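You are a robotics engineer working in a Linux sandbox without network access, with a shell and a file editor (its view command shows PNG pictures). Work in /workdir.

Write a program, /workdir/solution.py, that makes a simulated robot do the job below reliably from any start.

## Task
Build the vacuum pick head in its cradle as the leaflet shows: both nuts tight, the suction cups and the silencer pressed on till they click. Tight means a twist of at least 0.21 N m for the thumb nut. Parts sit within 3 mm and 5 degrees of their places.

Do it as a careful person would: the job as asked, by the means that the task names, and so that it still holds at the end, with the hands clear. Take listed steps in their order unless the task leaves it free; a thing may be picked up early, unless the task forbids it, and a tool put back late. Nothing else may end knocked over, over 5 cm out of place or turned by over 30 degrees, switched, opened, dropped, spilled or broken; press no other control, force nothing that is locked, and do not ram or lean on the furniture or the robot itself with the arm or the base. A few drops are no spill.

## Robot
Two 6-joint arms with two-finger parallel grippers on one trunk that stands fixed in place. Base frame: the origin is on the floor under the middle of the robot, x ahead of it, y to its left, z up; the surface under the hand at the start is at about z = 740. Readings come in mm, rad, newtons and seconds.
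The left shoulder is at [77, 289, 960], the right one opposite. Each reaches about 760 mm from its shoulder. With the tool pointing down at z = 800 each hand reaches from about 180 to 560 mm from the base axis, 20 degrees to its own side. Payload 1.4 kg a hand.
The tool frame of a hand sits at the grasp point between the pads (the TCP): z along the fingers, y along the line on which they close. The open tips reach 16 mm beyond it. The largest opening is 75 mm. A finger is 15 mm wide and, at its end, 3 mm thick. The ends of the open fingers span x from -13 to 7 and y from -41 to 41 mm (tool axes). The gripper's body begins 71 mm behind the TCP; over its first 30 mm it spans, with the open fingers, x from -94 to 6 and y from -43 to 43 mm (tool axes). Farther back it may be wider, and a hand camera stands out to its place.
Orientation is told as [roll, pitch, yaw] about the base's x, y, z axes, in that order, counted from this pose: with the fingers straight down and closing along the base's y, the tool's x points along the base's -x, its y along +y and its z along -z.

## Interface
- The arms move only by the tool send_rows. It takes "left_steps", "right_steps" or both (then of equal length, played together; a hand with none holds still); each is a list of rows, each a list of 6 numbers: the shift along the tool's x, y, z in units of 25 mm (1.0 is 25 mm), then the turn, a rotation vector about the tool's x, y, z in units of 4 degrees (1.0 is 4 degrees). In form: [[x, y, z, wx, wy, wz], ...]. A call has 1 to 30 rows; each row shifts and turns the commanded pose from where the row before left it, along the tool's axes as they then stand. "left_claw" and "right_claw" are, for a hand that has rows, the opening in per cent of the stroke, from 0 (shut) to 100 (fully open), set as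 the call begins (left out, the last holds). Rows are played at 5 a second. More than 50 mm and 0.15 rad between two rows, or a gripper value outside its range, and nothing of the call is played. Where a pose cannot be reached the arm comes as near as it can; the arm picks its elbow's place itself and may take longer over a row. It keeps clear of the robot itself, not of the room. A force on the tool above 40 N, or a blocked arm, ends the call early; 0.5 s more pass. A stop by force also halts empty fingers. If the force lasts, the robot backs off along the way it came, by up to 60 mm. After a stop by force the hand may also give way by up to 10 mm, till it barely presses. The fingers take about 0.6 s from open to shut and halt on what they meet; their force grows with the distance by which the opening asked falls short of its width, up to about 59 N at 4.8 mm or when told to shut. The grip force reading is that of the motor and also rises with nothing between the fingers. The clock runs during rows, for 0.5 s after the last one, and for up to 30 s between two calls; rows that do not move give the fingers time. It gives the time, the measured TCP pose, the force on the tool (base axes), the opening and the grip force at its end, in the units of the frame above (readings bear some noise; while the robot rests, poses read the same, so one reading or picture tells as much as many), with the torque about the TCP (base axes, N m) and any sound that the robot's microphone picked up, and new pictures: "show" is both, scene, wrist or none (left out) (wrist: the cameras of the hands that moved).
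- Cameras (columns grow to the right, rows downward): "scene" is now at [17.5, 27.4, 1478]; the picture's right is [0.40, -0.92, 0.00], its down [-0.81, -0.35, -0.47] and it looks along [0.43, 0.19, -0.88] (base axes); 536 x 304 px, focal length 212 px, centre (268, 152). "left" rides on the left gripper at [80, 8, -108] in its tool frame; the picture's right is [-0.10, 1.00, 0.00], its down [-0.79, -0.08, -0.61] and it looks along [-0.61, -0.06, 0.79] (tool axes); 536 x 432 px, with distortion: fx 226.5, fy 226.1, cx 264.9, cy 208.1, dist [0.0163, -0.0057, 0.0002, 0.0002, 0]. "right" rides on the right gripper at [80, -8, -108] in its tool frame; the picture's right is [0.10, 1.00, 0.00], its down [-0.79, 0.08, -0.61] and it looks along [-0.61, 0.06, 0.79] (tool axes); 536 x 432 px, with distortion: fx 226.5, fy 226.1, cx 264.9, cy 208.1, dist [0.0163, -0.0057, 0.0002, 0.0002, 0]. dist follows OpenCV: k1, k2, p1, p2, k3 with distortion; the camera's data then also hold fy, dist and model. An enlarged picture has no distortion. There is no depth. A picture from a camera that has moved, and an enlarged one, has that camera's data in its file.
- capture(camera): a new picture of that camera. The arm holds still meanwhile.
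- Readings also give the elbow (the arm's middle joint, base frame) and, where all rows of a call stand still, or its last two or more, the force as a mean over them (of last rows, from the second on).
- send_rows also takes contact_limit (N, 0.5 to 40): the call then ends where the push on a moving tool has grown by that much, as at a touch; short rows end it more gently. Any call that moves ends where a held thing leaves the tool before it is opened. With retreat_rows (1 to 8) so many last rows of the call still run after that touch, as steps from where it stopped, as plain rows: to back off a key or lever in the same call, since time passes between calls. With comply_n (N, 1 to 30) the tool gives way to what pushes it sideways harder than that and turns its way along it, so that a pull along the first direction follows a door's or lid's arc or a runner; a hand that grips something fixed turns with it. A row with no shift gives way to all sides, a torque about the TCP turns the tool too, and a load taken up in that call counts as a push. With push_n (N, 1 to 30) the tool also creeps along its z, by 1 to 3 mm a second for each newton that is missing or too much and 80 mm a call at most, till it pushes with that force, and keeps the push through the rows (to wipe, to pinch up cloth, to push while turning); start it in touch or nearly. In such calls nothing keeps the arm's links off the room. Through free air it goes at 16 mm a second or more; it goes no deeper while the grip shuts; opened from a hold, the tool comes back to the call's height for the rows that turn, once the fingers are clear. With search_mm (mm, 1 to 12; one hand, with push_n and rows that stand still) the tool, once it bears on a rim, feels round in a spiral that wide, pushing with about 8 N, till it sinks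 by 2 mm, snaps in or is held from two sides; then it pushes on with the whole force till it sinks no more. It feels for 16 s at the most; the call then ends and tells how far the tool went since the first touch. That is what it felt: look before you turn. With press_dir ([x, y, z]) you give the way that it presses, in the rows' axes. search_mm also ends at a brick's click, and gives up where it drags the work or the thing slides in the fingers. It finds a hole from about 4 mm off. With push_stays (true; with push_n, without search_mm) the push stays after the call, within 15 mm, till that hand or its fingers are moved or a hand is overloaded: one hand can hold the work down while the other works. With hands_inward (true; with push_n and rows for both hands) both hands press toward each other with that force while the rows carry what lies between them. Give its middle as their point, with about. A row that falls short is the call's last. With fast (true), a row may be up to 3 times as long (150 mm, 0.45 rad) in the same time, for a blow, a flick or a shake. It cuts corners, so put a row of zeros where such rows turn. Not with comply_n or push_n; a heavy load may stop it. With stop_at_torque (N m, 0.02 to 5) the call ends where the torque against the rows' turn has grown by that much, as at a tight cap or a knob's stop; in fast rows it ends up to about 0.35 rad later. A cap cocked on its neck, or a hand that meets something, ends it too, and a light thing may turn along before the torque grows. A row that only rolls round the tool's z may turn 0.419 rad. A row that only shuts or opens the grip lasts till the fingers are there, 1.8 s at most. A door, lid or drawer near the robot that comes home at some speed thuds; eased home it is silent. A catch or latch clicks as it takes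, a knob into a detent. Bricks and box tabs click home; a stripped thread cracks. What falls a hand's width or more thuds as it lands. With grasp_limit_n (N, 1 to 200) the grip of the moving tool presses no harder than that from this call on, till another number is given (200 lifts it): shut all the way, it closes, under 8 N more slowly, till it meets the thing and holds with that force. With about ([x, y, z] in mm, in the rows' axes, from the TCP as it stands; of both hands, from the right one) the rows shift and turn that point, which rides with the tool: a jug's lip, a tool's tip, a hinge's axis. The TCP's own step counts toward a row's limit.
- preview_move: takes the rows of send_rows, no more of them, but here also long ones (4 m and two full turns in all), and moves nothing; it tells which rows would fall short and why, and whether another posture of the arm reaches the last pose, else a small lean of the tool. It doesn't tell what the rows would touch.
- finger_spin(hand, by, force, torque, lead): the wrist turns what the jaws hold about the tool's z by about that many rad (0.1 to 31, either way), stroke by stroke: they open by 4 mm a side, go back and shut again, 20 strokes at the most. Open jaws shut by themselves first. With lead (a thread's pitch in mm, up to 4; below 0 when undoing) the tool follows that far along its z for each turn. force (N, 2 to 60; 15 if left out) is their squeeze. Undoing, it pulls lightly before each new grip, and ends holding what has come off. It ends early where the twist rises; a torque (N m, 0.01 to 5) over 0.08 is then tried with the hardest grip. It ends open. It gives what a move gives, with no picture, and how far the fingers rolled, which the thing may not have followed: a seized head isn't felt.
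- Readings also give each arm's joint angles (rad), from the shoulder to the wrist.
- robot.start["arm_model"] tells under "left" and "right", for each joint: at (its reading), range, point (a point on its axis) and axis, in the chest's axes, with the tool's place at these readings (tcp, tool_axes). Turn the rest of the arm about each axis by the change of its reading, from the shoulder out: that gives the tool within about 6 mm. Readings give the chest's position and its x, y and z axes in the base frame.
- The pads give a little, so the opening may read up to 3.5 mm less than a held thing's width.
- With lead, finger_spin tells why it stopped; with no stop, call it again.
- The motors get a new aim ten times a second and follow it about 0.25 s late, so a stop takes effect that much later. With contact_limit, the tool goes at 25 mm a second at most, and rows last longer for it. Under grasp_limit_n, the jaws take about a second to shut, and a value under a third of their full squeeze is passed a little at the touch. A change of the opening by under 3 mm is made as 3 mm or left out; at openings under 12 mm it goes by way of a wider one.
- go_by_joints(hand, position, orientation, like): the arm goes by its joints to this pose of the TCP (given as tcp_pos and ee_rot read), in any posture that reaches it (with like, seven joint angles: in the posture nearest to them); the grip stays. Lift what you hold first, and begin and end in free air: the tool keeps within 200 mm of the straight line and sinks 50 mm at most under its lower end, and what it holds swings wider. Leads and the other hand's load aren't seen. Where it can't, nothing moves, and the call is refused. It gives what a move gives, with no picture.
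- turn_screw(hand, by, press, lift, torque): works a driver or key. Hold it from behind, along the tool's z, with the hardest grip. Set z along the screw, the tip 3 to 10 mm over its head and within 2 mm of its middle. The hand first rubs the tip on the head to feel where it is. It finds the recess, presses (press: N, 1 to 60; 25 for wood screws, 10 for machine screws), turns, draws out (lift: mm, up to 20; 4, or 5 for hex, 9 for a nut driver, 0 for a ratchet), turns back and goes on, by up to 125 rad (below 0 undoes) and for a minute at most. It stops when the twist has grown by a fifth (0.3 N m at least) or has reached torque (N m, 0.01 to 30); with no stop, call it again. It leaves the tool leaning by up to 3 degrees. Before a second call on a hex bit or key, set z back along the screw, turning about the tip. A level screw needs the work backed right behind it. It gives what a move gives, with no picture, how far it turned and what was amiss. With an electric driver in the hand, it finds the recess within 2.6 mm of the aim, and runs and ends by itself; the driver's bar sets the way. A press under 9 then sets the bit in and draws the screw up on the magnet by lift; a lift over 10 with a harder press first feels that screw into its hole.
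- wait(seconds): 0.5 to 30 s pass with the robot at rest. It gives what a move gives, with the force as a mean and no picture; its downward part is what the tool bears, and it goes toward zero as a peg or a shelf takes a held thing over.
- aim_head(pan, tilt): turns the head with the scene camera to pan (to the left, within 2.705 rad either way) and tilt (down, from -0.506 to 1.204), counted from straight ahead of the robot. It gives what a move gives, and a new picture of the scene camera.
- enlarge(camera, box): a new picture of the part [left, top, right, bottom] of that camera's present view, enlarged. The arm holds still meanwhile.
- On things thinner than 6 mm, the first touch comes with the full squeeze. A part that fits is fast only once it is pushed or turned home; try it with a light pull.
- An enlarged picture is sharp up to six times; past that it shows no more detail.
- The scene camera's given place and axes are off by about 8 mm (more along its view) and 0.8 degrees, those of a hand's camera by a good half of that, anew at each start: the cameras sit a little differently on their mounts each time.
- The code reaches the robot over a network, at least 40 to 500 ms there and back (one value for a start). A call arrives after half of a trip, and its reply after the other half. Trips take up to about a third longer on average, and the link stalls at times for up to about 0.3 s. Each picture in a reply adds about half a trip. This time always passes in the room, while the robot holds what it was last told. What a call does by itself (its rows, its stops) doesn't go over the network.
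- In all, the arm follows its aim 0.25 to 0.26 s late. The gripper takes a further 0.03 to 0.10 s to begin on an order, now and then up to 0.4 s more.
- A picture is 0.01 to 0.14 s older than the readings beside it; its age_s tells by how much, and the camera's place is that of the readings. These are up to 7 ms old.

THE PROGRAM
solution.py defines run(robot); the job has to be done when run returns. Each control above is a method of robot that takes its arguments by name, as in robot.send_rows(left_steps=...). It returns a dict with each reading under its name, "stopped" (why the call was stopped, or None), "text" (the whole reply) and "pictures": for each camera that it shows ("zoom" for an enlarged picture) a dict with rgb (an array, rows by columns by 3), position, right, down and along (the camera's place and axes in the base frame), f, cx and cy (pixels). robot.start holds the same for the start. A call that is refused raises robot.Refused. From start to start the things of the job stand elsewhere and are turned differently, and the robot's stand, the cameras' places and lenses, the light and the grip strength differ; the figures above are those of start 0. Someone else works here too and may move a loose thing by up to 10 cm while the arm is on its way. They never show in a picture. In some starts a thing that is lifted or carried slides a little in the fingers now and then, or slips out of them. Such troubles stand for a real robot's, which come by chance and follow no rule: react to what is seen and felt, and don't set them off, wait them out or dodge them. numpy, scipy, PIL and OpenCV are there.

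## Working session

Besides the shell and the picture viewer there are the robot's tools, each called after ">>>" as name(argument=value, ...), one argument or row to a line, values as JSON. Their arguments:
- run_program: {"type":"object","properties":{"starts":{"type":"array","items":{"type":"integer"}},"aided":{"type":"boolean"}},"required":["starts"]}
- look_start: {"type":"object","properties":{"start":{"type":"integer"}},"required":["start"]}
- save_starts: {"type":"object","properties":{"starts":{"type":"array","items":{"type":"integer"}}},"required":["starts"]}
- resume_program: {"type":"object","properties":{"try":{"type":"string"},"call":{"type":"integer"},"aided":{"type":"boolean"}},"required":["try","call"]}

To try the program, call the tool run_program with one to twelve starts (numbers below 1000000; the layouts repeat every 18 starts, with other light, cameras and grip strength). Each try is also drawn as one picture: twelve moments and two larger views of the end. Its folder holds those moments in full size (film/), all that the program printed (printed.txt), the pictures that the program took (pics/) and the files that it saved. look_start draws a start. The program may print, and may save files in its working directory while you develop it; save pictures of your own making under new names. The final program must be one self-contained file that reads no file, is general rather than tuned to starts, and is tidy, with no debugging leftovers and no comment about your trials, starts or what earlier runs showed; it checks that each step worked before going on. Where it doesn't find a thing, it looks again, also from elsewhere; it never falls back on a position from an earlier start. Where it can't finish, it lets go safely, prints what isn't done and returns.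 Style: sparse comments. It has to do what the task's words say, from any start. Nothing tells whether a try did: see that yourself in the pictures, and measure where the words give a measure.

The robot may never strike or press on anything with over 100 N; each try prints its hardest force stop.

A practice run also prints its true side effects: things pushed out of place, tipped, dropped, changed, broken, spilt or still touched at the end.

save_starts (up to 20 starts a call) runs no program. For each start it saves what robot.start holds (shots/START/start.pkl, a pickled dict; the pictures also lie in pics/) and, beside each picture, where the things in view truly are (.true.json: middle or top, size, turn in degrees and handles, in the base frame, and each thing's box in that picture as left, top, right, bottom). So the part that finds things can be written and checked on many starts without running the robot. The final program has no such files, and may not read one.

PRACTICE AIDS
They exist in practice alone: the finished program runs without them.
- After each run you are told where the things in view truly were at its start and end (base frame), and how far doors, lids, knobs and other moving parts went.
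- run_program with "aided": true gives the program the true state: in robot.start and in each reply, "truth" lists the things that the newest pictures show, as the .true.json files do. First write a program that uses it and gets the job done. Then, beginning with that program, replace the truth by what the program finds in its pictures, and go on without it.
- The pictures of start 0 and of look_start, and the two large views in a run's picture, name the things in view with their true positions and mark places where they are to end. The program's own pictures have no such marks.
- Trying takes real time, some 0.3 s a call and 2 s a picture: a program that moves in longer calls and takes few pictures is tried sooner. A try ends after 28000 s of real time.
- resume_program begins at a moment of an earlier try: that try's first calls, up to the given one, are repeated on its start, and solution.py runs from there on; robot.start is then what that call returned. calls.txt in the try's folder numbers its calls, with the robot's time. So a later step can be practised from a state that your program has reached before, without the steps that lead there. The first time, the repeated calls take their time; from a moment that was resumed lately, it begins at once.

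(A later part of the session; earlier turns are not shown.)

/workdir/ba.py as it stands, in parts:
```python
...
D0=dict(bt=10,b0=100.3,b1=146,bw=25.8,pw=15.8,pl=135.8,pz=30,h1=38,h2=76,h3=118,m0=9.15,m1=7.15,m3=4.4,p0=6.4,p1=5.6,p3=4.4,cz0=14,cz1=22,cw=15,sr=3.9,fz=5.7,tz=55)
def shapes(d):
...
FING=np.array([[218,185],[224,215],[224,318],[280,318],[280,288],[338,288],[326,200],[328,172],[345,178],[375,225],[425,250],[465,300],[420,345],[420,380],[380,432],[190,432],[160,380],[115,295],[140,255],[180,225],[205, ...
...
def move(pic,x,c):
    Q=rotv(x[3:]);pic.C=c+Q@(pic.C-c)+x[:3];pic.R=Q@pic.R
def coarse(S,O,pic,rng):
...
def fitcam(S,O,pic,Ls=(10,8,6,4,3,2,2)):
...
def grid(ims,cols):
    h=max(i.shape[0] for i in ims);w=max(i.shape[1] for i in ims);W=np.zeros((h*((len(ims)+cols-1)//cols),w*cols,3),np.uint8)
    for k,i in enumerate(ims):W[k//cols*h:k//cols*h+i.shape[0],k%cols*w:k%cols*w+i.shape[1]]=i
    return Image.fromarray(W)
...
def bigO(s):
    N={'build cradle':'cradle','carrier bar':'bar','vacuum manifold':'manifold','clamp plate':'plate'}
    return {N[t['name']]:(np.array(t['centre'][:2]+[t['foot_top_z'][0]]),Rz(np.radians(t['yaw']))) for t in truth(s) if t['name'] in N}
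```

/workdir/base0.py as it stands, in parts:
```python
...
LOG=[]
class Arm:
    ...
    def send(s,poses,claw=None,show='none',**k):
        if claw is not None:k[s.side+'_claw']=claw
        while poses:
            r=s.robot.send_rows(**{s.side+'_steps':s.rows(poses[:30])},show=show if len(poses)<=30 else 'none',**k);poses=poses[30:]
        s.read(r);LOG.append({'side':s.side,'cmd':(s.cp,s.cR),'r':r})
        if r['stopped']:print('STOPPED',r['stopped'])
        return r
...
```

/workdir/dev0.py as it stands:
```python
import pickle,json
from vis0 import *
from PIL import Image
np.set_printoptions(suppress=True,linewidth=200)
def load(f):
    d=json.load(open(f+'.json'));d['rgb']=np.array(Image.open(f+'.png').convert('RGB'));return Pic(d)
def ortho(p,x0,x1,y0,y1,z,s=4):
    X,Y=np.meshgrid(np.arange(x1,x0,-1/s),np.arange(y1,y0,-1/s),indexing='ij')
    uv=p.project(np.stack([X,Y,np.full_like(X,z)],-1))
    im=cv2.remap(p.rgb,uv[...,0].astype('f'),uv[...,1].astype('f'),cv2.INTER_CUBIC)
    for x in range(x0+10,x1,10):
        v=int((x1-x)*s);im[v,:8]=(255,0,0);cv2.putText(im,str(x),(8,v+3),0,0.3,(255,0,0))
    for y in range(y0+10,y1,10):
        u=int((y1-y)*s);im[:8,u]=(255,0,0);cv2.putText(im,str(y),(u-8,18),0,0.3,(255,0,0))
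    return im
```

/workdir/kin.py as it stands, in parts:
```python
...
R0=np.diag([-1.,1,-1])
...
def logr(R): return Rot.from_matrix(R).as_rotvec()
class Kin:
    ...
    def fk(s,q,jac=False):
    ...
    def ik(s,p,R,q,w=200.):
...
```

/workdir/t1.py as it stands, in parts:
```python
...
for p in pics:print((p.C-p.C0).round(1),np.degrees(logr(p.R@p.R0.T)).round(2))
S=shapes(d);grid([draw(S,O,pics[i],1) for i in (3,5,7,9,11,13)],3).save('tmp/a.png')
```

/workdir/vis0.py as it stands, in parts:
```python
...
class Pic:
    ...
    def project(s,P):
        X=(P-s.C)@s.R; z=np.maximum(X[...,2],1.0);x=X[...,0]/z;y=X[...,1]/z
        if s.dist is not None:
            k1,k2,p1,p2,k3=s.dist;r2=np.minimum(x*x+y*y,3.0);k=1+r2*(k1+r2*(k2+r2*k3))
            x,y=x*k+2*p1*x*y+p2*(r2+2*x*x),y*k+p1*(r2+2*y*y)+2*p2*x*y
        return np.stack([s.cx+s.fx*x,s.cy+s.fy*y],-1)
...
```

>>> run_program(
  starts=[17,2,16,8],
  aided=true,
)

```text
start 17: the program ran to its end; ended at 78 s after 130 calls; force stops 0; side effects: none; picture: runs/007_start17/film.png
truly, at the start (base frame, mm): build cradle middle [370.0, 150.0, 764.0], turned -90.0 degrees; carrier bar middle [350.0, 355.0, 782.0], turned 0.0 degrees; vacuum manifold middle [350.0, 430.0, 758.0], turned 0.0 degrees; clamp plate middle [350.0, 505.0, 759.0], turned 0.0 degrees; bronze filter middle [413.0, -94.0, 751.0], turned 152.0 degrees; cup stem middle [605.0, -141.0, 764.0], turned -121.0 degrees; bronze filter middle [262.0, -38.0, 751.0], turned -166.0 degrees; cup stem middle [507.0, 189.0, 770.0], turned -18.0 degrees; bronze filter middle [226.0, -207.0, 751.0], turned -76.0 degrees; cup stem middle [450.0, 41.0, 770.0], turned 21.0 degrees; bronze filter middle [417.0, -186.0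, 751.0], turned 94.0 degrees; cup stem middle [316.0, -284.0, 746.0], turned 179.0 degrees; venturi cartridge middle [192.0, -97.0, 769.0], turned -87.0 degrees; suction cup middle [352.0, -110.0, 758.0], turned -163.0 degrees; suction cup middle [248.0, -112.0, 758.0], turned 156.0 degrees; suction cup middle [263.0, -251.0, 758.0], turned -171.0 degrees
truly, at the end (base frame, mm): build cradle middle [370.0, 150.0, 764.0], turned -90.0 degrees; carrier bar middle [350.0, 355.0, 782.0], turned 0.0 degrees; vacuum manifold middle [350.0, 430.0, 758.0], turned 0.0 degrees; clamp plate middle [350.0, 505.0, 759.0], turned 0.0 degrees; bronze filter middle [413.0, -94.0, 751.0], turned 152.0 degrees; cup stem middle [605.0, -141.0, 764.0], turned -121.0 degrees; bronze filter middle [262.0, -38.0, 751.0], turned -166.0 degrees; cup stem middle [507.0, 189.0, 770.0], turned -18.0 degrees; bronze filter middle [226.0, -207.0, 751.0], turned -76.0 degrees; cup stem middle [450.0, 41.0, 770.0], turned 21.0 degrees; bronze filter middle [417.0, -186.0, 751.0], turned 94.0 degrees; cup stem middle [316.0, -284.0, 746.0], turned 179.0 degrees; venturi cartridge middle [192.0, -97.0, 769.0], turned -87.0 degrees; suction cup middle [352.0, -110.0, 758.0], turned -163.0 degrees; suction cup middle [248.0, -112.0, 758.0], turned 156.0 degrees; suction cup middle [263.0, -251.0, 758.0], turned -171.0 degrees

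start 2: the program ran to its end; ended at 83 s after 130 calls; force stops 0; side effects: none; picture: runs/007_start2/film.png
truly, at the start (base frame, mm): build cradle middle [420.0, 250.0, 764.0], turned -90.0 degrees; carrier bar middle [400.0, 455.0, 782.0], turned 0.0 degrees; vacuum manifold middle [400.0, 530.0, 758.0], turned 0.0 degrees; clamp plate middle [400.0, 605.0, 759.0], turned 0.0 degrees; bronze filter middle [306.0, -20.0, 751.0], turned 164.0 degrees; cup stem middle [505.0, 292.0, 770.0], turned -135.0 degrees; bronze filter middle [334.0, -82.0, 751.0], turned 85.0 degrees; cup stem middle [494.0, 200.0, 770.0], turned -90.0 degrees; bronze filter middle [400.0, -72.0, 751.0], turned 57.0 degrees; cup stem middle [482.0, -50.0, 770.0], turned 7.0 degrees; bronze filter middle [295.0, 67.0, 751.0], turned -105.0 degrees; cup stem middle [337.0, 127.0, 770.0], turned 53.0 degrees; venturi cartridge middle [575.0, -83.0, 763.0], turned -127.0 degrees; suction cup middle [467.0, 22.0, 758.0], turned -1.0 degrees; suction cup middle [385.0, -111.0, 758.0], turned 135.0 degrees; suction cup middle [282.0, -147.0, 758.0], turned 115.0 degrees
truly, at the end (base frame, mm): build cradle middle [420.0, 250.0, 764.0], turned -90.0 degrees; carrier bar middle [400.0, 455.0, 782.0], turned 0.0 degrees; vacuum manifold middle [400.0, 530.0, 758.0], turned 0.0 degrees; clamp plate middle [400.0, 605.0, 759.0], turned 0.0 degrees; bronze filter middle [306.0, -20.0, 751.0], turned 164.0 degrees; cup stem middle [505.0, 292.0, 770.0], turned -135.0 degrees; bronze filter middle [334.0, -82.0, 751.0], turned 85.0 degrees; cup stem middle [494.0, 200.0, 770.0], turned -90.0 degrees; bronze filter middle [400.0, -72.0, 751.0], turned 57.0 degrees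; cup stem middle [482.0, -50.0, 770.0], turned 7.0 degrees; bronze filter middle [295.0, 67.0, 751.0], turned -105.0 degrees; cup stem middle [337.0, 127.0, 770.0], turned 53.0 degrees; venturi cartridge middle [575.0, -83.0, 763.0], turned -127.0 degrees; suction cup middle [467.0, 22.0, 758.0], turned -1.0 degrees; suction cup middle [385.0, -111.0, 758.0], turned 135.0 degrees; suction cup middle [282.0, -147.0, 758.0], turned 115.0 degrees

start 16: the program ran to its end; ended at 99 s after 130 calls; force stops 0; side effects: none; picture: runs/007_start16/film.png
truly, at the start (base frame, mm): build cradle middle [255.0, 214.0, 764.0], turned -85.0 degrees; carrier bar middle [300.0, 405.0, 782.0], turned 0.0 degrees; vacuum manifold middle [300.0, 480.0, 758.0], turned 0.0 degrees; clamp plate middle [300.0, 555.0, 759.0], turned 0.0 degrees; bronze filter middle [298.0, -153.0, 751.0], turned 155.0 degrees; cup stem middle [446.0, -71.0, 770.0], turned -77.0 degrees; bronze filter middle [194.0, -169.0, 751.0], turned 28.0 degrees; cup stem middle [436.0, 205.0, 770.0], turned -153.0 degrees; bronze filter middle [237.0, -186.0, 751.0], turned 6.0 degrees; cup stem middle [426.0, 110.0, 770.0], turned -21.0 degrees; bronze filter middle [355.0, 20.0, 751.0], turned -20.0 degrees; cup stem middle [462.0, -143.0, 770.0], turned -38.0 degrees; venturi cartridge middle [441.0, -184.0, 769.0], turned 80.0 degrees; suction cup middle [264.0, -143.0, 758.0], turned 78.0 degrees; suction cup middle [299.0, -48.0, 758.0], turned 88.0 degrees; suction cup middle [286.0, -94.0, 758.0], turned -60.0 degrees
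truly, at the end (base frame, mm): build cradle middle [255.0, 214.0, 764.0], turned -85.0 degrees; carrier bar middle [300.0, 405.0, 782.0], turned 0.0 degrees; vacuum manifold middle [300.0, 480.0, 758.0], turned 0.0 degrees; clamp plate middle [300.0, 555.0, 759.0], turned 0.0 degrees; bronze filter middle [298.0, -153.0, 751.0], turned 155.0 degrees; cup stem middle [446.0, -71.0, 770.0], turned -77.0 degrees; bronze filter middle [194.0, -169.0, 751.0], turned 28.0 degrees; cup stem middle [436.0, 205.0, 770.0], turned -153.0 degrees; bronze filter middle [237.0, -186.0, 751.0], turned 6.0 degrees; cup stem middle [426.0, 110.0, 770.0], turned -21.0 degrees; bronze filter middle [355.0, 20.0, 751.0], turned -20.0 degrees; cup stem middle [462.0, -143.0, 770.0], turned -38.0 degrees; venturi cartridge middle [441.0, -184.0, 769.0], turned 80.0 degrees; suction cup middle [264.0, -143.0, 758.0], turned 78.0 degrees; suction cup middle [299.0, -48.0, 758.0], turned 88.0 degrees; suction cup middle [286.0, -94.0, 758.0], turned -60.0 degrees

start 8: the program ran to its end; ended at 90 s after 130 calls; force stops 0; side effects: none; picture: runs/007_start8/film.png
truly, at the start (base frame, mm): build cradle middle [420.0, 150.0, 764.0], turned -90.0 degrees; carrier bar middle [400.0, 355.0, 782.0], turned 0.0 degrees; vacuum manifold middle [400.0, 430.0, 758.0], turned 0.0 degrees; clamp plate middle [400.0, 505.0, 759.0], turned 0.0 degrees; bronze filter middle [322.0, -73.0, 751.0], turned -30.0 degrees; cup stem middle [594.0, 129.0, 758.0], turned 125.0 degrees; bronze filter middle [431.0, -143.0, 751.0], turned 112.0 degrees; cup stem middle [493.0, -11.0, 770.0], turned -92.0 degrees; bronze filter middle [404.0, -240.0, 751.0], turned -107.0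 degrees; cup stem middle [475.0, -149.0, 770.0], turned 117.0 degrees; bronze filter middle [282.0, -174.0, 751.0], turned 9.0 degrees; cup stem middle [481.0, -182.0, 770.0], turned -61.0 degrees; venturi cartridge middle [577.0, -182.0, 763.0], turned -4.0 degrees; suction cup middle [382.0, -94.0, 758.0], turned -162.0 degrees; suction cup middle [317.0, -202.0, 758.0], turned -3.0 degrees; suction cup middle [435.0, -58.0, 758.0], turned -88.0 degrees
truly, at the end (base frame, mm): build cradle middle [420.0, 150.0, 764.0], turned -90.0 degrees; carrier bar middle [400.0, 355.0, 782.0], turned 0.0 degrees; vacuum manifold middle [400.0, 430.0, 758.0], turned 0.0 degrees; clamp plate middle [400.0, 505.0, 759.0], turned 0.0 degrees; bronze filter middle [322.0, -73.0, 751.0], turned -30.0 degrees; cup stem middle [594.0, 129.0, 758.0], turned 125.0 degrees; bronze filter middle [431.0, -143.0, 751.0], turned 112.0 degrees; cup stem middle [493.0, -11.0, 770.0], turned -92.0 degrees; bronze filter middle [404.0, -240.0, 751.0], turned -107.0 degrees; cup stem middle [475.0, -149.0, 770.0], turned 117.0 degrees; bronze filter middle [282.0, -174.0, 751.0], turned 9.0 degrees; cup stem middle [481.0, -182.0, 770.0], turned -61.0 degrees; venturi cartridge middle [577.0, -182.0, 763.0], turned -4.0 degrees; suction cup middle [382.0, -94.0, 758.0], turned -162.0 degrees; suction cup middle [317.0, -202.0, 758.0], turned -3.0 degrees; suction cup middle [435.0, -58.0, 758.0], turned -88.0 degrees
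```

```bash
cd /workdir; cat runs/007*{17,16}/printed.txt | sed 's/  */ /g'; grep real runs/007*/printed.txt
```

```text
800 [2.6 0.1 4. ] [-0.32, 0.22, 1.49] [-0.1, 0.01, -0.02] [ 0. 8. 8. -8. 7. 7.]
795 [3. 0.4 4.3] [-0.17, 0.53, 1.64] [-0.04, 0.01, -0.02] [ 1. 7. 11. -10. 7. 8.]
822 [-3.9 -2.3 -8.4] [0.52, 0.8, -2.48] [-0.02, -0.02, -0.03] [ 0. -18. -12. 11. 7. 7.]
800 [2.7 0.1 4.8] [-0.47, 0.25, 1.84] [-0.09, 0.0, -0.04] [ 0. 11. 7. -7. 7. 7.]
795 [2.5 0.3 4.3] [0.75, 0.48, 1.68] [-0.06, 0.01, -0.02] [ 1. 9. 8. -8. 6. 6.]
790 [2.7 0.5 3.6] [0.32, 0.18, 1.56] [-0.05, 0.03, 0.02] [ 1. 7. 8. -6. 6. 6.]
785 [3.1 0.7 3.9] [0.54, 0.42, 1.9] [-0.08, 0.04, -0.03] [ 1. 6. 10. -8. 6. 6.]
780 [3.4 0.6 5.7] [1.31, 0.75, 3.7] [-0.11, 0.03, -0.05] [ -0. 10. 12. -14. 5. 7.]
775 [ 3.4 0.7 10.5] [0.25, 0.09, 6.44] [-0.07, 0.06, -0.05] [ 0. 21. 17. -29. 5. 7.]
765 [ 3.4 0.8 20.2] [-0.48, -0.08, 11.59] [-0.07, 0.06, -0.05] [ 0. 44. 24. -60. 5. 7.]
755 [ 3.6 0.6 29.9] [-1.54, -0.79, 17.08] [-0.06, 0.02, -0.04] [ -4. 68. 31. -90. -2. 3.]
745 [ 3.3 1.5 39.5] [-3.23, -1.97, 23.04] [0.01, -0.03, -0.07] [ -3. 93. 35. -118. -6. 2.]
755 [ 3.3 1.5 29.8] [-1.6, -1.17, 17.27] [-0.03, -0.05, -0.06] [ -3. 68. 30. -88. -8. 2.]
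775 [ 3. 1.6 10.5] [2.45, 0.28, 6.74] [0.02, 0.02, -0.01] [ -2. 22. 15. -27. -7. 2.]
795 [-3.3 -0.8 -7.3] [1.3, 0.33, -2.49] [0.05, 0.0, -0.02] [ -3. -22. -2. 4. -7. 1.]
822 [-4.9 -1.8 -8.6] [0.04, -0.5, -2.37] [0.02, -0.06, -0.02] [ -4. -18. -15. 11. -8. -0.]
real 1798070511.960458 1798070654.6628335
 
800 [2.4 0.1 4.9] [-0.53, 0.02, 1.81] [-0.05, 0.03, -0.04] [ -1. 11. 9. -13. 6. 4.]
795 [2.5 0.4 5.2] [0.01, 0.53, 1.54] [-0.04, 0.05, -0.02] [ -1. 9. 12. -16. 5. 4.]
822 [-2.4 -2. -5.7] [0.17, 0.15, -2.18] [0.05, -0.08, 0.01] [ 1. -15. -6. 5. 5. 3.]
800 [1.2 0.3 4.7] [0.08, 0.11, 1.17] [-0.06, 0.08, -0.02] [ 1. 12. 6. -12. 5. 5.]
795 [1.3 1. 4.1] [0.96, 0.21, 1.6] [-0.06, 0.03, -0.02] [ 2. 10. 6. -10. 4. 4.]
790 [0.9 0.9 4.5] [0.42, -0.22, 2.0] [-0.05, 0.02, 0.03] [ 2. 12. 4. -10. 4. 4.]
785 [1.1 0.7 4.2] [-0.19, -0.09, 1.85] [-0.06, 0.04, 0.02] [ 2. 11. 4. -9. 4. 4.]
780 [1.4 1.4 6.3] [-0.09, 0.01, 4.66] [-0.04, -0.01, -0.02] [ 3. 16. 7. -15. 5. 5.]
775 [ 1.4 1.5 11.3] [-1.55, -0.96, 6.86] [-0.07, -0.03, -0.04] [ 4. 29. 11. -32. 5. 6.]
765 [ 1.2 1.8 21.1] [-0.91, -1.1, 12.59] [-0.08, -0.02, 0.01] [ 4. 53. 21. -67. 4. 6.]
755 [ 1.5 1.7 30.9] [-3.92, -3.42, 20.92] [0.02, -0.18, -0.07] [ 2. 78. 28. -100. 1. 4.]
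745 [ 1.3 2.2 40.8] [-4.39, -4.35, 27.83] [0.02, -0.21, -0.08] [ 3. 101. 38. -138. -2. 3.]
755 [ 1.5 1.9 31. ] [-2.6, -2.56, 20.28] [-0.02, -0.16, -0.02] [ 0. 73. 35. -108. -4. 0.]
775 [ 1.6 1.5 11.3] [1.99, 0.52, 7.54] [0.0, -0.05, -0.01] [ -0. 23. 19. -40. -3. 2.]
795 [-2.3 -0.9 -4.4] [2.21, 0.88, -2.1] [0.05, -0.02, 0.01] [ -1. -14. -2. 2. -5. 1.]
822 [-2.3 -1.6 -3.4] [0.65, -0.01, -2.01] [0.03, -0.01, 0.0] [ -3. -12. -1. -4. -4. -1.]
real 1798070513.8269181 1798070678.0875278
 
runs/007_start16/printed.txt:real 1798070513.8269181 1798070678.0875278
runs/007_start17/printed.txt:real 1798070511.960458 1798070654.6628335
runs/007_start2/printed.txt:real 1798070511.147444 1798070657.9946342
runs/007_start8/printed.txt:real 1798070511.0899575 1798070666.6494386
```

```bash
cd /workdir; cat > t3.py <<'E'
from ba import *
FC=np.array([[262,184],[270,184],[282,212],[330,260],[330,300],[200,300],[200,260],[252,212]],float)
S=shapes(D0);out={}
for s in (17,2,16,8):
    O=bigO(s);L=pickle.load(open(f'runs/007_start{s}/log.pkl','rb'));k=Kin(pickle.load(open(f'shots/{s}/start.pkl','rb')),'left')
    p=Pic(L[0]['r']['pictures']['left']);p.poly=FING;p.R0,p.C0=p.R,p.C
    if s in(2,16):
        move(p,np.r_[0,-7,-4,np.radians({2:[-2.7,-8,4],16:[-1.5,-5.3,7.1]}[s])],np.array(L[0]['r']['left_tcp_pos']))
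    coarse(S,O,p,24);print(s,fitcam(S,O,p));res=[]
    for e in L[1:]:
        if 'zoom' not in e: last=e;continue
        q=Pic(e['zoom']['pictures']['zoom']);q.poly=FC;q.R0,q.C0=q.R,q.C;Q=p.R@p.R0.T;q.R=Q@q.R;q.C=p.C+Q@(q.C0-p.C0)
        sc=fitcam(S,O,q,(10,6,4,2,2,1.5));p=q;Q=p.R@p.R0.T;t,Rt=e['pose']
        res.append((e['tag'],t,Rt,p.C+Q@(t-p.C0)-t,np.degrees(logr(Q)),sc[0]))
    out[s]=res
pickle.dump(out,open('tmp/t3.pkl','wb'))
for i in range(len(out[17])):
    print('%7s'%out[17][i][0],' | '.join('%.2f '%out[s][i][5]+' '.join('%5.1f'%x for x in out[s][i][3]-(out[s][0][3] if i else 0))+' ;'+' '.join('%5.2f'%x for x in out[s][i][4]-(out[s][0][4] if i else 0)) for s in (17,2,16)))
E
time python3 t3.py
```

```text
17 (np.float64(0.802970297029703), 1010)
2 (np.float64(0.22817460317460317), 1008)
16 (np.float64(0.511742892459827), 809)
8 (np.float64(0.7988450433108758), 1039)
      h 0.81  -5.8  -2.1   3.6 ; 1.01 -2.43 -2.14 | 0.21 -10.1 -17.9 -16.3 ;-1.59 -4.63  5.51 | 0.79   4.6   9.1  -6.4 ; 2.27 -4.35  6.92
  j0 20 0.81   0.1   0.6   0.2 ;-0.01 -0.01  0.00 | 0.24  -0.7  -2.0   0.1 ; 2.22 -1.70 -0.52 | 0.79  -1.2   0.6   0.1 ;-0.07 -0.06  0.28
  j0 40 0.82   0.2   0.4  -0.1 ;-0.15 -0.11 -0.03 | 0.25  -1.9  -1.8  -0.2 ; 1.79 -3.14 -1.23 | 0.81  -0.8   0.8   0.3 ;-0.18 -0.10  0.32
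  j0 20 0.81   0.8  -1.6   0.0 ;-0.11 -0.10 -0.29 | 0.25  -1.2  -3.3  -0.6 ; 1.90 -3.06 -1.56 | 0.81   0.2  -0.5   0.0 ;-0.16 -0.10 -0.04
   j0 0 0.83   0.9  -1.7   0.1 ;-0.06 -0.05 -0.36 | 0.33  -0.6  -2.6  -1.0 ; 1.58 -3.08 -1.55 | 0.79   0.2  -0.2   0.1 ;-0.02 -0.07 -0.06
 j0 -20 0.82   0.9  -1.2  -0.1 ; 0.03 -0.01 -0.27 | 0.27  -2.2  -6.4  -0.5 ; 4.36 -2.98 -1.69 | 0.80  -0.1   0.1  -0.4 ; 0.30  0.15 -0.03
 j0 -40 0.82   1.0  -1.6  -0.2 ; 0.08  0.03 -0.29 | 0.29  -2.4  -7.8  -1.1 ; 5.55 -3.07 -1.78 | 0.83  -0.1   0.2  -0.8 ; 0.37  0.18 -0.00
 j0 -20 0.81   0.2   0.4  -0.1 ; 0.11  0.04  0.09 | 0.18  -1.9  -8.6  -0.1 ; 6.90 -1.33 -0.69 | 0.83  -1.2   1.5  -0.6 ; 0.40  0.17  0.32
   j0 0 0.81   0.1   0.1  -0.1 ; 0.04 -0.03  0.08 | 0.22   1.8  -8.2  -2.9 ; 7.23 -0.95 -0.44 | 0.83  -1.1   1.1   0.2 ; 0.19 -0.19  0.18
  j1 20 0.79   0.4  -0.2   0.1 ; 0.00 -0.06 -0.01 | 0.21   2.9  -8.5  -3.3 ; 7.50 -0.77 -0.42 | 0.77  -0.6   0.8  -0.5 ; 0.36  0.18  0.20
  j1 40 0.78   0.5   0.1  -0.3 ;-0.14 -0.22 -0.00 | 0.21   3.8  -8.9  -5.0 ; 8.34 -2.13 -1.05 | 0.78  -0.7   0.8  -1.1 ; 0.44  0.21  0.20
  j1 20 0.77   0.4   0.1  -0.6 ;-0.16 -0.13 -0.01 | 0.32   4.7  -9.5  -6.7 ; 9.33 -3.23 -1.73 | 0.79  -0.9   0.9  -1.1 ; 0.38  0.21  0.25
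   j1 0 0.78   0.2   0.0  -0.2 ;-0.11 -0.08  0.00 | 0.33   4.6  -9.7  -6.8 ; 9.41 -3.19 -1.76 | 0.78  -0.8   0.8  -0.7 ; 0.28  0.18  0.28
 j1 -20 0.80  -0.0  -0.1  -0.3 ;-0.10  0.04  0.01 | 0.34   2.4 -10.5  -7.0 ; 9.84 -3.22 -1.79 | 0.82  -1.1   1.2   0.0 ; 0.00 -0.12  0.20
 j1 -40 0.81   0.3  -0.6  -0.1 ;-0.01  0.04 -0.09 | 0.32   1.8 -11.6  -7.4 ;10.03 -3.27 -1.87 | 0.79  -0.9   1.0   0.7 ;-0.22 -0.09  0.23
 j1 -20 0.81   0.1  -0.1  -0.1 ;-0.01 -0.03  0.01 | 0.31   2.7 -12.1  -7.3 ;10.18 -3.39 -1.95 | 0.79  -0.8   1.0   0.8 ;-0.13 -0.11  0.21
   j1 0 0.78   0.4   0.3   0.1 ;-0.03 -0.09  0.02 | 0.31   3.0 -11.4  -7.1 ;10.17 -3.34 -1.91 | 0.82  -1.1   1.0   0.0 ; 0.07 -0.20  0.14
  j2 20 0.79   0.5  -0.2  -0.2 ;-0.05 -0.11 -0.04 | 0.33   3.0 -10.4  -7.4 ; 9.96 -3.32 -1.83 | 0.80  -0.6   0.9  -0.1 ; 0.07 -0.12  0.16
  j2 40 0.77   0.3  -0.0  -0.2 ;-0.12 -0.19 -0.04 | 0.32   3.5  -9.3  -8.0 ; 9.64 -3.19 -1.78 | 0.77  -0.5   0.5  -0.5 ; 0.11  0.05  0.13
  j2 20 0.79   0.1   0.1  -0.3 ;-0.15 -0.18 -0.03 | 0.32   4.2 -10.2  -8.0 ; 9.61 -3.22 -1.78 | 0.81  -0.7   0.4  -0.6 ; 0.17 -0.09  0.13
   j2 0 0.79  -0.0   0.0  -0.1 ;-0.04 -0.09 -0.00 | 0.32   3.5 -11.0  -7.1 ; 9.95 -3.31 -1.90 | 0.82  -0.7   0.2  -0.1 ; 0.11 -0.17  0.10
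 j2 -20 0.80   0.2  -0.2  -0.2 ;-0.07 -0.02  0.00 | 0.31   1.8 -11.7  -6.7 ; 9.96 -3.31 -1.90 | 0.80  -0.7   0.7  -0.1 ; 0.11  0.07  0.27
 j2 -40 0.82  -0.1  -0.4  -0.0 ; 0.02  0.03 -0.01 | 0.31   0.4 -11.9  -5.6 ;10.06 -3.38 -1.86 | 0.78  -0.8   1.1   0.9 ;-0.22 -0.14  0.22
 j2 -20 0.83   0.4  -0.2   0.1 ; 0.01  0.02 -0.03 | 0.30   0.2 -11.7  -5.7 ;10.12 -3.38 -1.90 | 0.78  -0.3   0.7   0.3 ; 0.06  0.07  0.25
   j2 0 0.79   0.4  -0.6  -0.1 ;-0.03 -0.00 -0.09 | 0.33   2.2 -10.9  -6.6 ; 9.98 -3.32 -1.87 | 0.79  -0.6   0.6   0.2 ; 0.06 -0.15  0.10
  j3 20 0.80   0.6  -0.2  -0.3 ;-0.04 -0.14 -0.10 | 0.32   2.6 -10.8  -7.8 ;10.00 -3.31 -1.85 | 0.82  -0.9   0.9  -0.4 ; 0.14 -0.18  0.16
  j3 40 0.81   0.9  -0.2  -0.3 ;-0.04 -0.16 -0.09 | 0.33   3.0 -10.4  -8.6 ;10.09 -3.27 -1.84 | 0.79  -0.8   1.0  -0.6 ; 0.18  0.07  0.20
  j3 20 0.79   0.6   0.1  -0.1 ;-0.13 -0.19 -0.02 | 0.34   3.0 -11.0  -8.8 ;10.06 -3.29 -1.89 | 0.79  -1.0   0.7  -0.6 ; 0.10  0.07  0.19
   j3 0 0.82   0.2  -0.3  -0.1 ;-0.05 -0.06 -0.04 | 0.32   2.1 -10.8  -7.8 ; 9.93 -3.31 -1.81 | 0.79  -0.9   0.6  -0.2 ; 0.02  0.01  0.17
 j3 -20 0.81   0.4  -0.3   0.1 ;-0.07 -0.02 -0.02 | 0.31   2.2 -11.0  -6.3 ; 9.77 -3.35 -1.87 | 0.79  -0.6   0.3   0.1 ;-0.03 -0.11  0.08
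 j3 -40 0.80   0.2  -0.5   0.1 ; 0.01  0.06 -0.01 | 0.31   1.3 -11.7  -4.8 ; 9.78 -3.36 -1.91 | 0.78  -0.6   0.5   0.3 ;-0.00  0.05  0.28
 j3 -20 0.81   0.6  -1.3  -0.1 ; 0.03  0.03 -0.17 | 0.31   1.3 -11.4  -4.8 ; 9.81 -3.37 -1.91 | 0.79  -0.2   0.5   0.6 ;-0.13 -0.14  0.08
   j3 0 0.80   0.6  -0.4   0.1 ;-0.03 -0.08 -0.06 | 0.32   1.8 -11.0  -6.5 ; 9.90 -3.39 -1.85 | 0.79  -0.2   0.2   0.2 ; 0.01 -0.15  0.04
  j4 20 0.80   0.7  -0.9  -0.0 ;-0.15 -0.11 -0.09 | 0.32   3.1 -11.3  -6.5 ; 9.95 -3.43 -1.91 | 0.81  -0.3   0.3   0.2 ;-0.01 -0.27  0.07
  j4 40 0.81   0.5  -0.4  -0.3 ;-0.16 -0.04 -0.02 | 0.31   3.6 -11.6  -6.6 ;10.01 -3.47 -1.95 | 0.80  -0.3   0.3  -0.3 ; 0.19 -0.16  0.20
  j4 20 0.79   0.5  -0.3  -0.1 ; 0.04  0.02 -0.03 | 0.32   5.7 -10.8  -6.6 ;10.09 -3.40 -1.88 | 0.80  -0.8   1.1  -0.2 ; 0.27 -0.07  0.28
   j4 0 0.80   0.3   0.1  -0.3 ; 0.07 -0.03 -0.00 | 0.33   6.0 -10.5  -6.7 ; 9.98 -3.31 -1.85 | 0.78  -0.2   0.7  -0.4 ; 0.24  0.11  0.14
 j4 -20 0.80   0.2   0.1  -0.1 ; 0.00 -0.09  0.00 | 0.32   5.6 -10.7  -6.6 ; 9.85 -3.19 -1.85 | 0.79  -0.6   0.5   0.2 ;-0.10  0.13  0.13
 j4 -40 0.80   0.3   0.2  -0.2 ; 0.07 -0.11  0.00 | 0.33   5.7 -10.2  -6.8 ; 9.78 -3.17 -1.82 | 0.79  -0.4   1.0   0.5 ;-0.19  0.28  0.18
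 j4 -20 0.79   0.6  -0.1   0.0 ;-0.17 -0.15 -0.01 | 0.32   5.8 -11.8  -7.2 ; 9.76 -3.26 -2.02 | 0.78  -0.3   0.2   0.3 ;-0.26  0.12  0.15
   j4 0 0.81   0.8  -1.5   0.0 ;-0.15 -0.17 -0.17 | 0.33   5.0 -10.8  -7.3 ; 9.73 -3.32 -1.85 | 0.78   0.0   0.1   0.2 ;-0.20  0.00  0.11
  j5 20 0.80   0.5  -0.7  -0.2 ;-0.12 -0.14 -0.10 | 0.32   3.7 -10.7  -7.3 ; 9.68 -3.28 -1.87 | 0.78   0.0   0.4  -0.0 ;-0.23  0.00  0.07
  j5 40 0.80   0.6  -0.8  -0.0 ;-0.17 -0.17 -0.15 | 0.33   3.2 -10.2  -7.8 ; 9.69 -3.42 -1.96 | 0.81  -0.3   0.8  -0.0 ;-0.07 -0.21  0.07
  j5 20 0.80   0.6  -0.3  -0.2 ;-0.16 -0.20  0.08 | 0.31   2.8 -10.6  -7.5 ; 9.65 -3.31 -1.77 | 0.78   0.1   0.3   0.2 ;-0.22 -0.03  0.12
   j5 0 0.80   0.6  -0.5  -0.3 ;-0.20 -0.17  0.06 | 0.33   2.2 -10.8  -7.3 ; 9.72 -3.34 -1.75 | 0.78  -0.3   0.7   0.4 ;-0.23 -0.05  0.26
 j5 -20 0.79   0.4  -0.4  -0.0 ;-0.16 -0.16  0.06 | 0.32   2.3 -11.2  -6.8 ; 9.83 -3.37 -1.82 | 0.80  -0.5   0.5   0.1 ;-0.13 -0.10  0.21
 j5 -40 0.80   0.5  -0.5  -0.2 ;-0.14 -0.11  0.03 | 0.32   1.8 -11.5  -6.6 ; 9.97 -3.44 -1.82 | 0.80  -0.6   0.5   0.4 ;-0.18 -0.01  0.26
 j5 -20 0.80   0.5  -0.4   0.1 ;-0.16 -0.17 -0.06 | 0.33   1.9 -11.8  -6.8 ;10.02 -3.36 -1.97 | 0.81  -0.6   0.4   0.1 ;-0.06 -0.19  0.11
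   j5 0 0.79   0.2  -0.1  -0.2 ;-0.11 -0.15 -0.04 | 0.32   2.4 -11.5  -6.8 ; 9.95 -3.31 -1.97 | 0.81  -0.6   0.5   0.2 ;-0.07 -0.19  0.13
   z800 0.76   0.4  -0.6  -0.0 ;-0.15 -0.12 -0.02 | 0.27   5.2  -9.4  -7.7 ;10.69 -3.39 -1.93 | 0.80  -0.3   0.7  -0.0 ; 0.13  0.12  0.24
   z795 0.77   0.5  -0.6  -0.1 ;-0.12 -0.10 -0.02 | 0.28   5.9  -9.0  -7.1 ;10.53 -3.38 -1.91 | 0.79  -0.3   0.4  -0.1 ; 0.13  0.10  0.23
   z822 0.78   0.7  -0.3  -0.5 ;-0.20 -0.19 -0.05 | 0.32   4.6 -10.1  -6.6 ; 9.26 -3.25 -1.80 | 0.82  -0.4  -0.0  -0.6 ; 0.07 -0.13 -0.00
   z800 0.76   0.5  -0.5   0.1 ;-0.09 -0.11 -0.03 | 0.33   4.6  -9.7  -4.2 ; 8.98 -3.36 -1.84 | 0.79   0.0   0.0  -0.2 ; 0.13  0.11  0.12
   z795 0.77   0.6  -0.7   0.0 ;-0.13 -0.09 -0.05 | 0.33   5.1  -9.2  -3.6 ; 8.82 -3.37 -1.83 | 0.81   0.2  -0.2  -0.2 ; 0.09  0.14  0.11
   z790 0.78   0.5  -1.0  -0.6 ; 0.35  0.01 -0.06 | 0.32   4.8  -8.9  -3.1 ; 8.57 -3.35 -1.80 | 0.79   0.5  -0.7  -0.1 ; 0.09  0.11  0.05
   z785 0.79   0.8  -1.2  -0.5 ; 0.32  0.02 -0.08 | 0.30   4.5  -8.6  -2.3 ; 8.29 -3.37 -1.77 | 0.83   0.5  -0.4   0.1 ; 0.11  0.13  0.10
   z780 0.81   0.7  -0.6  -0.4 ; 0.31  0.01 -0.03 | 0.29   5.3  -8.6  -1.4 ; 7.98 -3.38 -1.76 | 0.82   0.5  -0.2   0.0 ; 0.12  0.16  0.14
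   z775 0.85   0.8  -0.7  -0.3 ; 0.32  0.03 -0.04 | 0.29   5.3  -8.4  -1.3 ; 7.91 -3.38 -1.72 | 0.82   0.5  -0.3   0.0 ; 0.12  0.15  0.15
   z765 0.82   0.7  -0.9   0.1 ; 0.33 -0.02 -0.05 | 0.30   5.0  -8.6  -1.2 ; 7.92 -3.42 -1.71 | 0.82   0.6  -0.6   0.2 ; 0.14  0.11  0.12
   z755 0.85   1.0  -1.3   0.3 ; 0.44  0.02 -0.08 | 0.31   4.5  -8.6  -1.1 ; 7.94 -3.40 -1.70 | 0.82   0.5  -0.9   0.4 ; 0.21  0.08  0.10
   z745 0.84   1.1  -2.1   0.5 ; 0.48  0.03 -0.17 | 0.30   3.8  -8.8  -1.1 ; 7.96 -3.41 -1.72 | 0.83   0.8  -1.3   0.5 ; 0.26  0.08  0.04
   z755 0.80   1.0  -2.0   0.3 ; 0.45  0.03 -0.18 | 0.30   3.5  -8.9  -1.1 ; 7.96 -3.39 -1.73 | 0.84   0.8  -1.2   0.4 ; 0.28  0.09  0.02
   z775 0.80   1.0  -2.2  -0.4 ; 0.42  0.08 -0.26 | 0.31   2.9  -8.6  -1.2 ; 7.94 -3.36 -1.73 | 0.83   0.7  -0.7   0.1 ; 0.25  0.15  0.02
   z795 0.81   1.1  -1.9  -1.0 ; 0.34  0.05 -0.22 | 0.31   2.8  -8.9  -3.2 ; 8.05 -3.15 -1.80 | 0.79   0.2  -0.7  -0.5 ; 0.27  0.22  0.03
   z822 0.77   0.8  -1.2  -0.7 ;-0.20 -0.16 -0.23 | 0.26  -1.3 -10.2  -3.5 ; 7.90 -3.30 -1.81 | 0.81  -0.1  -0.7  -0.5 ; 0.16 -0.14 -0.07
real	0m9.760s
user	0m9.767s
sys	0m0.119s
```

```bash
cd /workdir; cat > exp.py <<'E'
def run(robot):
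    L=Arm(robot,'left')
    r=robot.aim_head(pan=0.4,tilt=0.8);pic=r['pictures']['scene']
    P=np.array([450,230,1080.]);y=P-pic['position'];y/=np.linalg.norm(y)
    z=np.array([1,-0.2,0.]);z-=y*(y@z);z/=np.linalg.norm(z)
    def shots(tag):
        r=robot.capture(camera='scene');pic=r['pictures']['scene']
        for Q,h in ((L.p-L.R[:,2]*25,26),(L.p-L.R[:,2]*100,75)):
            d=Q-pic['position'];w=d@pic['along'];u=pic['cx']+pic['f']*(d@pic['right'])/w;v=pic['cy']+pic['f']*(d@pic['down'])/w
            r=robot.enlarge(camera='scene',box=[u-h*1.76,v-h,u+h*1.76,v+h]);LOG.append({'zoom':r,'pose':(L.p,L.R),'gap':L.gap})
    for k,R in enumerate([np.array([np.cross(y,z),y,z]).T,np.array([y,np.cross(z,y),z]).T]):
        q=L.k.ik(P,R,[0.2,0.3,1.8,-1,1.57,0]);print(q)
        q0=L.k.ik(L.cp,L.cR,L.q)
        L.send([L.k.fk(q0+(q-q0)*t) for t in np.linspace(0,1,30)[1:]],claw=100);shots('a')
    L.send([(L.cp,L.cR)]*3,claw=19);shots('a')
    pickle.dump(LOG,open('log.pkl','wb'))
    print(' '*3000)
E
cat kin.py base0.py exp.py > solution.py
```

```text
(no output)
```

>>> run_program(
  starts=[12],
  aided=true,
)

```text
start 12: the program ran to its end; ended at 19 s after 13 calls; force stops 0; side effects: none; picture: runs/008_start12/film.png
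truly, at the start (base frame, mm): build cradle middle [420.0, 150.0, 764.0], turned -90.0 degrees; carrier bar middle [400.0, 355.0, 782.0], turned 0.0 degrees; vacuum manifold middle [521.0, 432.0, 758.0], turned -6.0 degrees; clamp plate middle [400.0, 505.0, 759.0], turned 0.0 degrees; bronze filter middle [314.0, -33.0, 751.0], turned 159.0 degrees; cup stem middle [597.0, -125.0, 764.0], turned 161.0 degrees; bronze filter middle [369.0, -92.0, 751.0], turned -118.0 degrees; cup stem middle [538.0, 6.0, 770.0], turned 139.0 degrees; bronze filter middle [319.0, -195.0, 751.0], turned 149.0 degrees; cup stem middle [532.0, 199.0, 770.0], turned 18.0 degrees; bronze filter middle [323.0, -81.0, 751.0], turned -168.0 degrees; cup stem middle [239.0, -17.0, 770.0], turned 16.0 degrees; venturi cartridge middle [327.0, -289.0, 749.0], turned 0.0 degrees; suction cup middle [459.0, -103.0, 758.0], turned 22.0 degrees; suction cup middle [286.0, -74.0, 758.0], turned 112.0 degrees; suction cup middle [470.0, -48.0, 758.0], turned 101.0 degrees
truly, at the end (base frame, mm): build cradle middle [420.0, 150.0, 764.0], turned -90.0 degrees; carrier bar middle [400.0, 355.0, 782.0], turned 0.0 degrees; vacuum manifold middle [521.0, 432.0, 758.0], turned -6.0 degrees; clamp plate middle [400.0, 505.0, 759.0], turned 0.0 degrees; bronze filter middle [314.0, -33.0, 751.0], turned 159.0 degrees; cup stem middle [597.0, -125.0, 764.0], turned 161.0 degrees; bronze filter middle [369.0, -92.0, 751.0], turned -118.0 degrees; cup stem middle [538.0, 6.0, 770.0], turned 139.0 degrees; bronze filter middle [319.0, -195.0, 751.0], turned 149.0 degrees; cup stem middle [532.0, 199.0, 770.0], turned 18.0 degrees; bronze filter middle [323.0, -81.0, 751.0], turned -168.0 degrees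; cup stem middle [239.0, -17.0, 770.0], turned 16.0 degrees; venturi cartridge middle [327.0, -289.0, 749.0], turned 0.0 degrees; suction cup middle [459.0, -103.0, 758.0], turned 22.0 degrees; suction cup middle [286.0, -74.0, 758.0], turned 112.0 degrees; suction cup middle [470.0, -48.0, 758.0], turned 101.0 degrees
```

```bash
cd /workdir; cat runs/008*/printed.txt | sed 's/  */ /g'; cat > t4.py <<'E'
from ba import *
L=pickle.load(open('runs/008_start12/log.pkl','rb'));ims=[];k=0
for e in L:
    if 'zoom' not in e: continue
    p=Pic(e['zoom']['pictures']['zoom']);t,R=e['pose']
    s,(a0,a1),(z0,z1)=((4,(-75,75),(-90,30)) if k%2==0 else (1.6,(-190,185),(-270,30)))
    Z,A=np.meshgrid(np.arange(z0,z1,1/s),np.arange(a0,a1,1/s),indexing='ij')
    Q=np.stack([A,np.full_like(A,-37.5 if k==0 else 0),Z] if k<2 else [0*A,A,Z],-1)
    uv=p.project(Q@R.T+t);im=cv2.remap(p.rgb,uv[...,0].astype('f'),uv[...,1].astype('f'),cv2.INTER_CUBIC)
    im=(255*(im/255.)**0.6).astype(np.uint8);st=10 if k%2==0 else 50
    for z in range(-300,31,st):
        v=int((z-z0)*s)
        if 0<=v<im.shape[0]:im[v,::6]=(255,0,0);cv2.putText(im,str(z),(2,v-2),0,0.35,(255,0,0))
    for a in range(-200,200,st):
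        u=int((a-a0)*s)
        if 0<=u<im.shape[1]:im[::6,u]=(255,0,0);cv2.putText(im,str(a),(u+1,12),0,0.35,(255,0,0))
    ims.append(im);k+=1
grid([ims[i] for i in (0,2,4,1,3,5)],3).save('tmp/a.png')
E
python3 t4.py
```

```text
[-0.16167801 0.37481544 2.57885425 -2.04206685 0.94527139 1.31718732]
[ 0.02030777 0.22345999 2.75104823 -1.99703393 1.09290562 -0.37875729]
 
```

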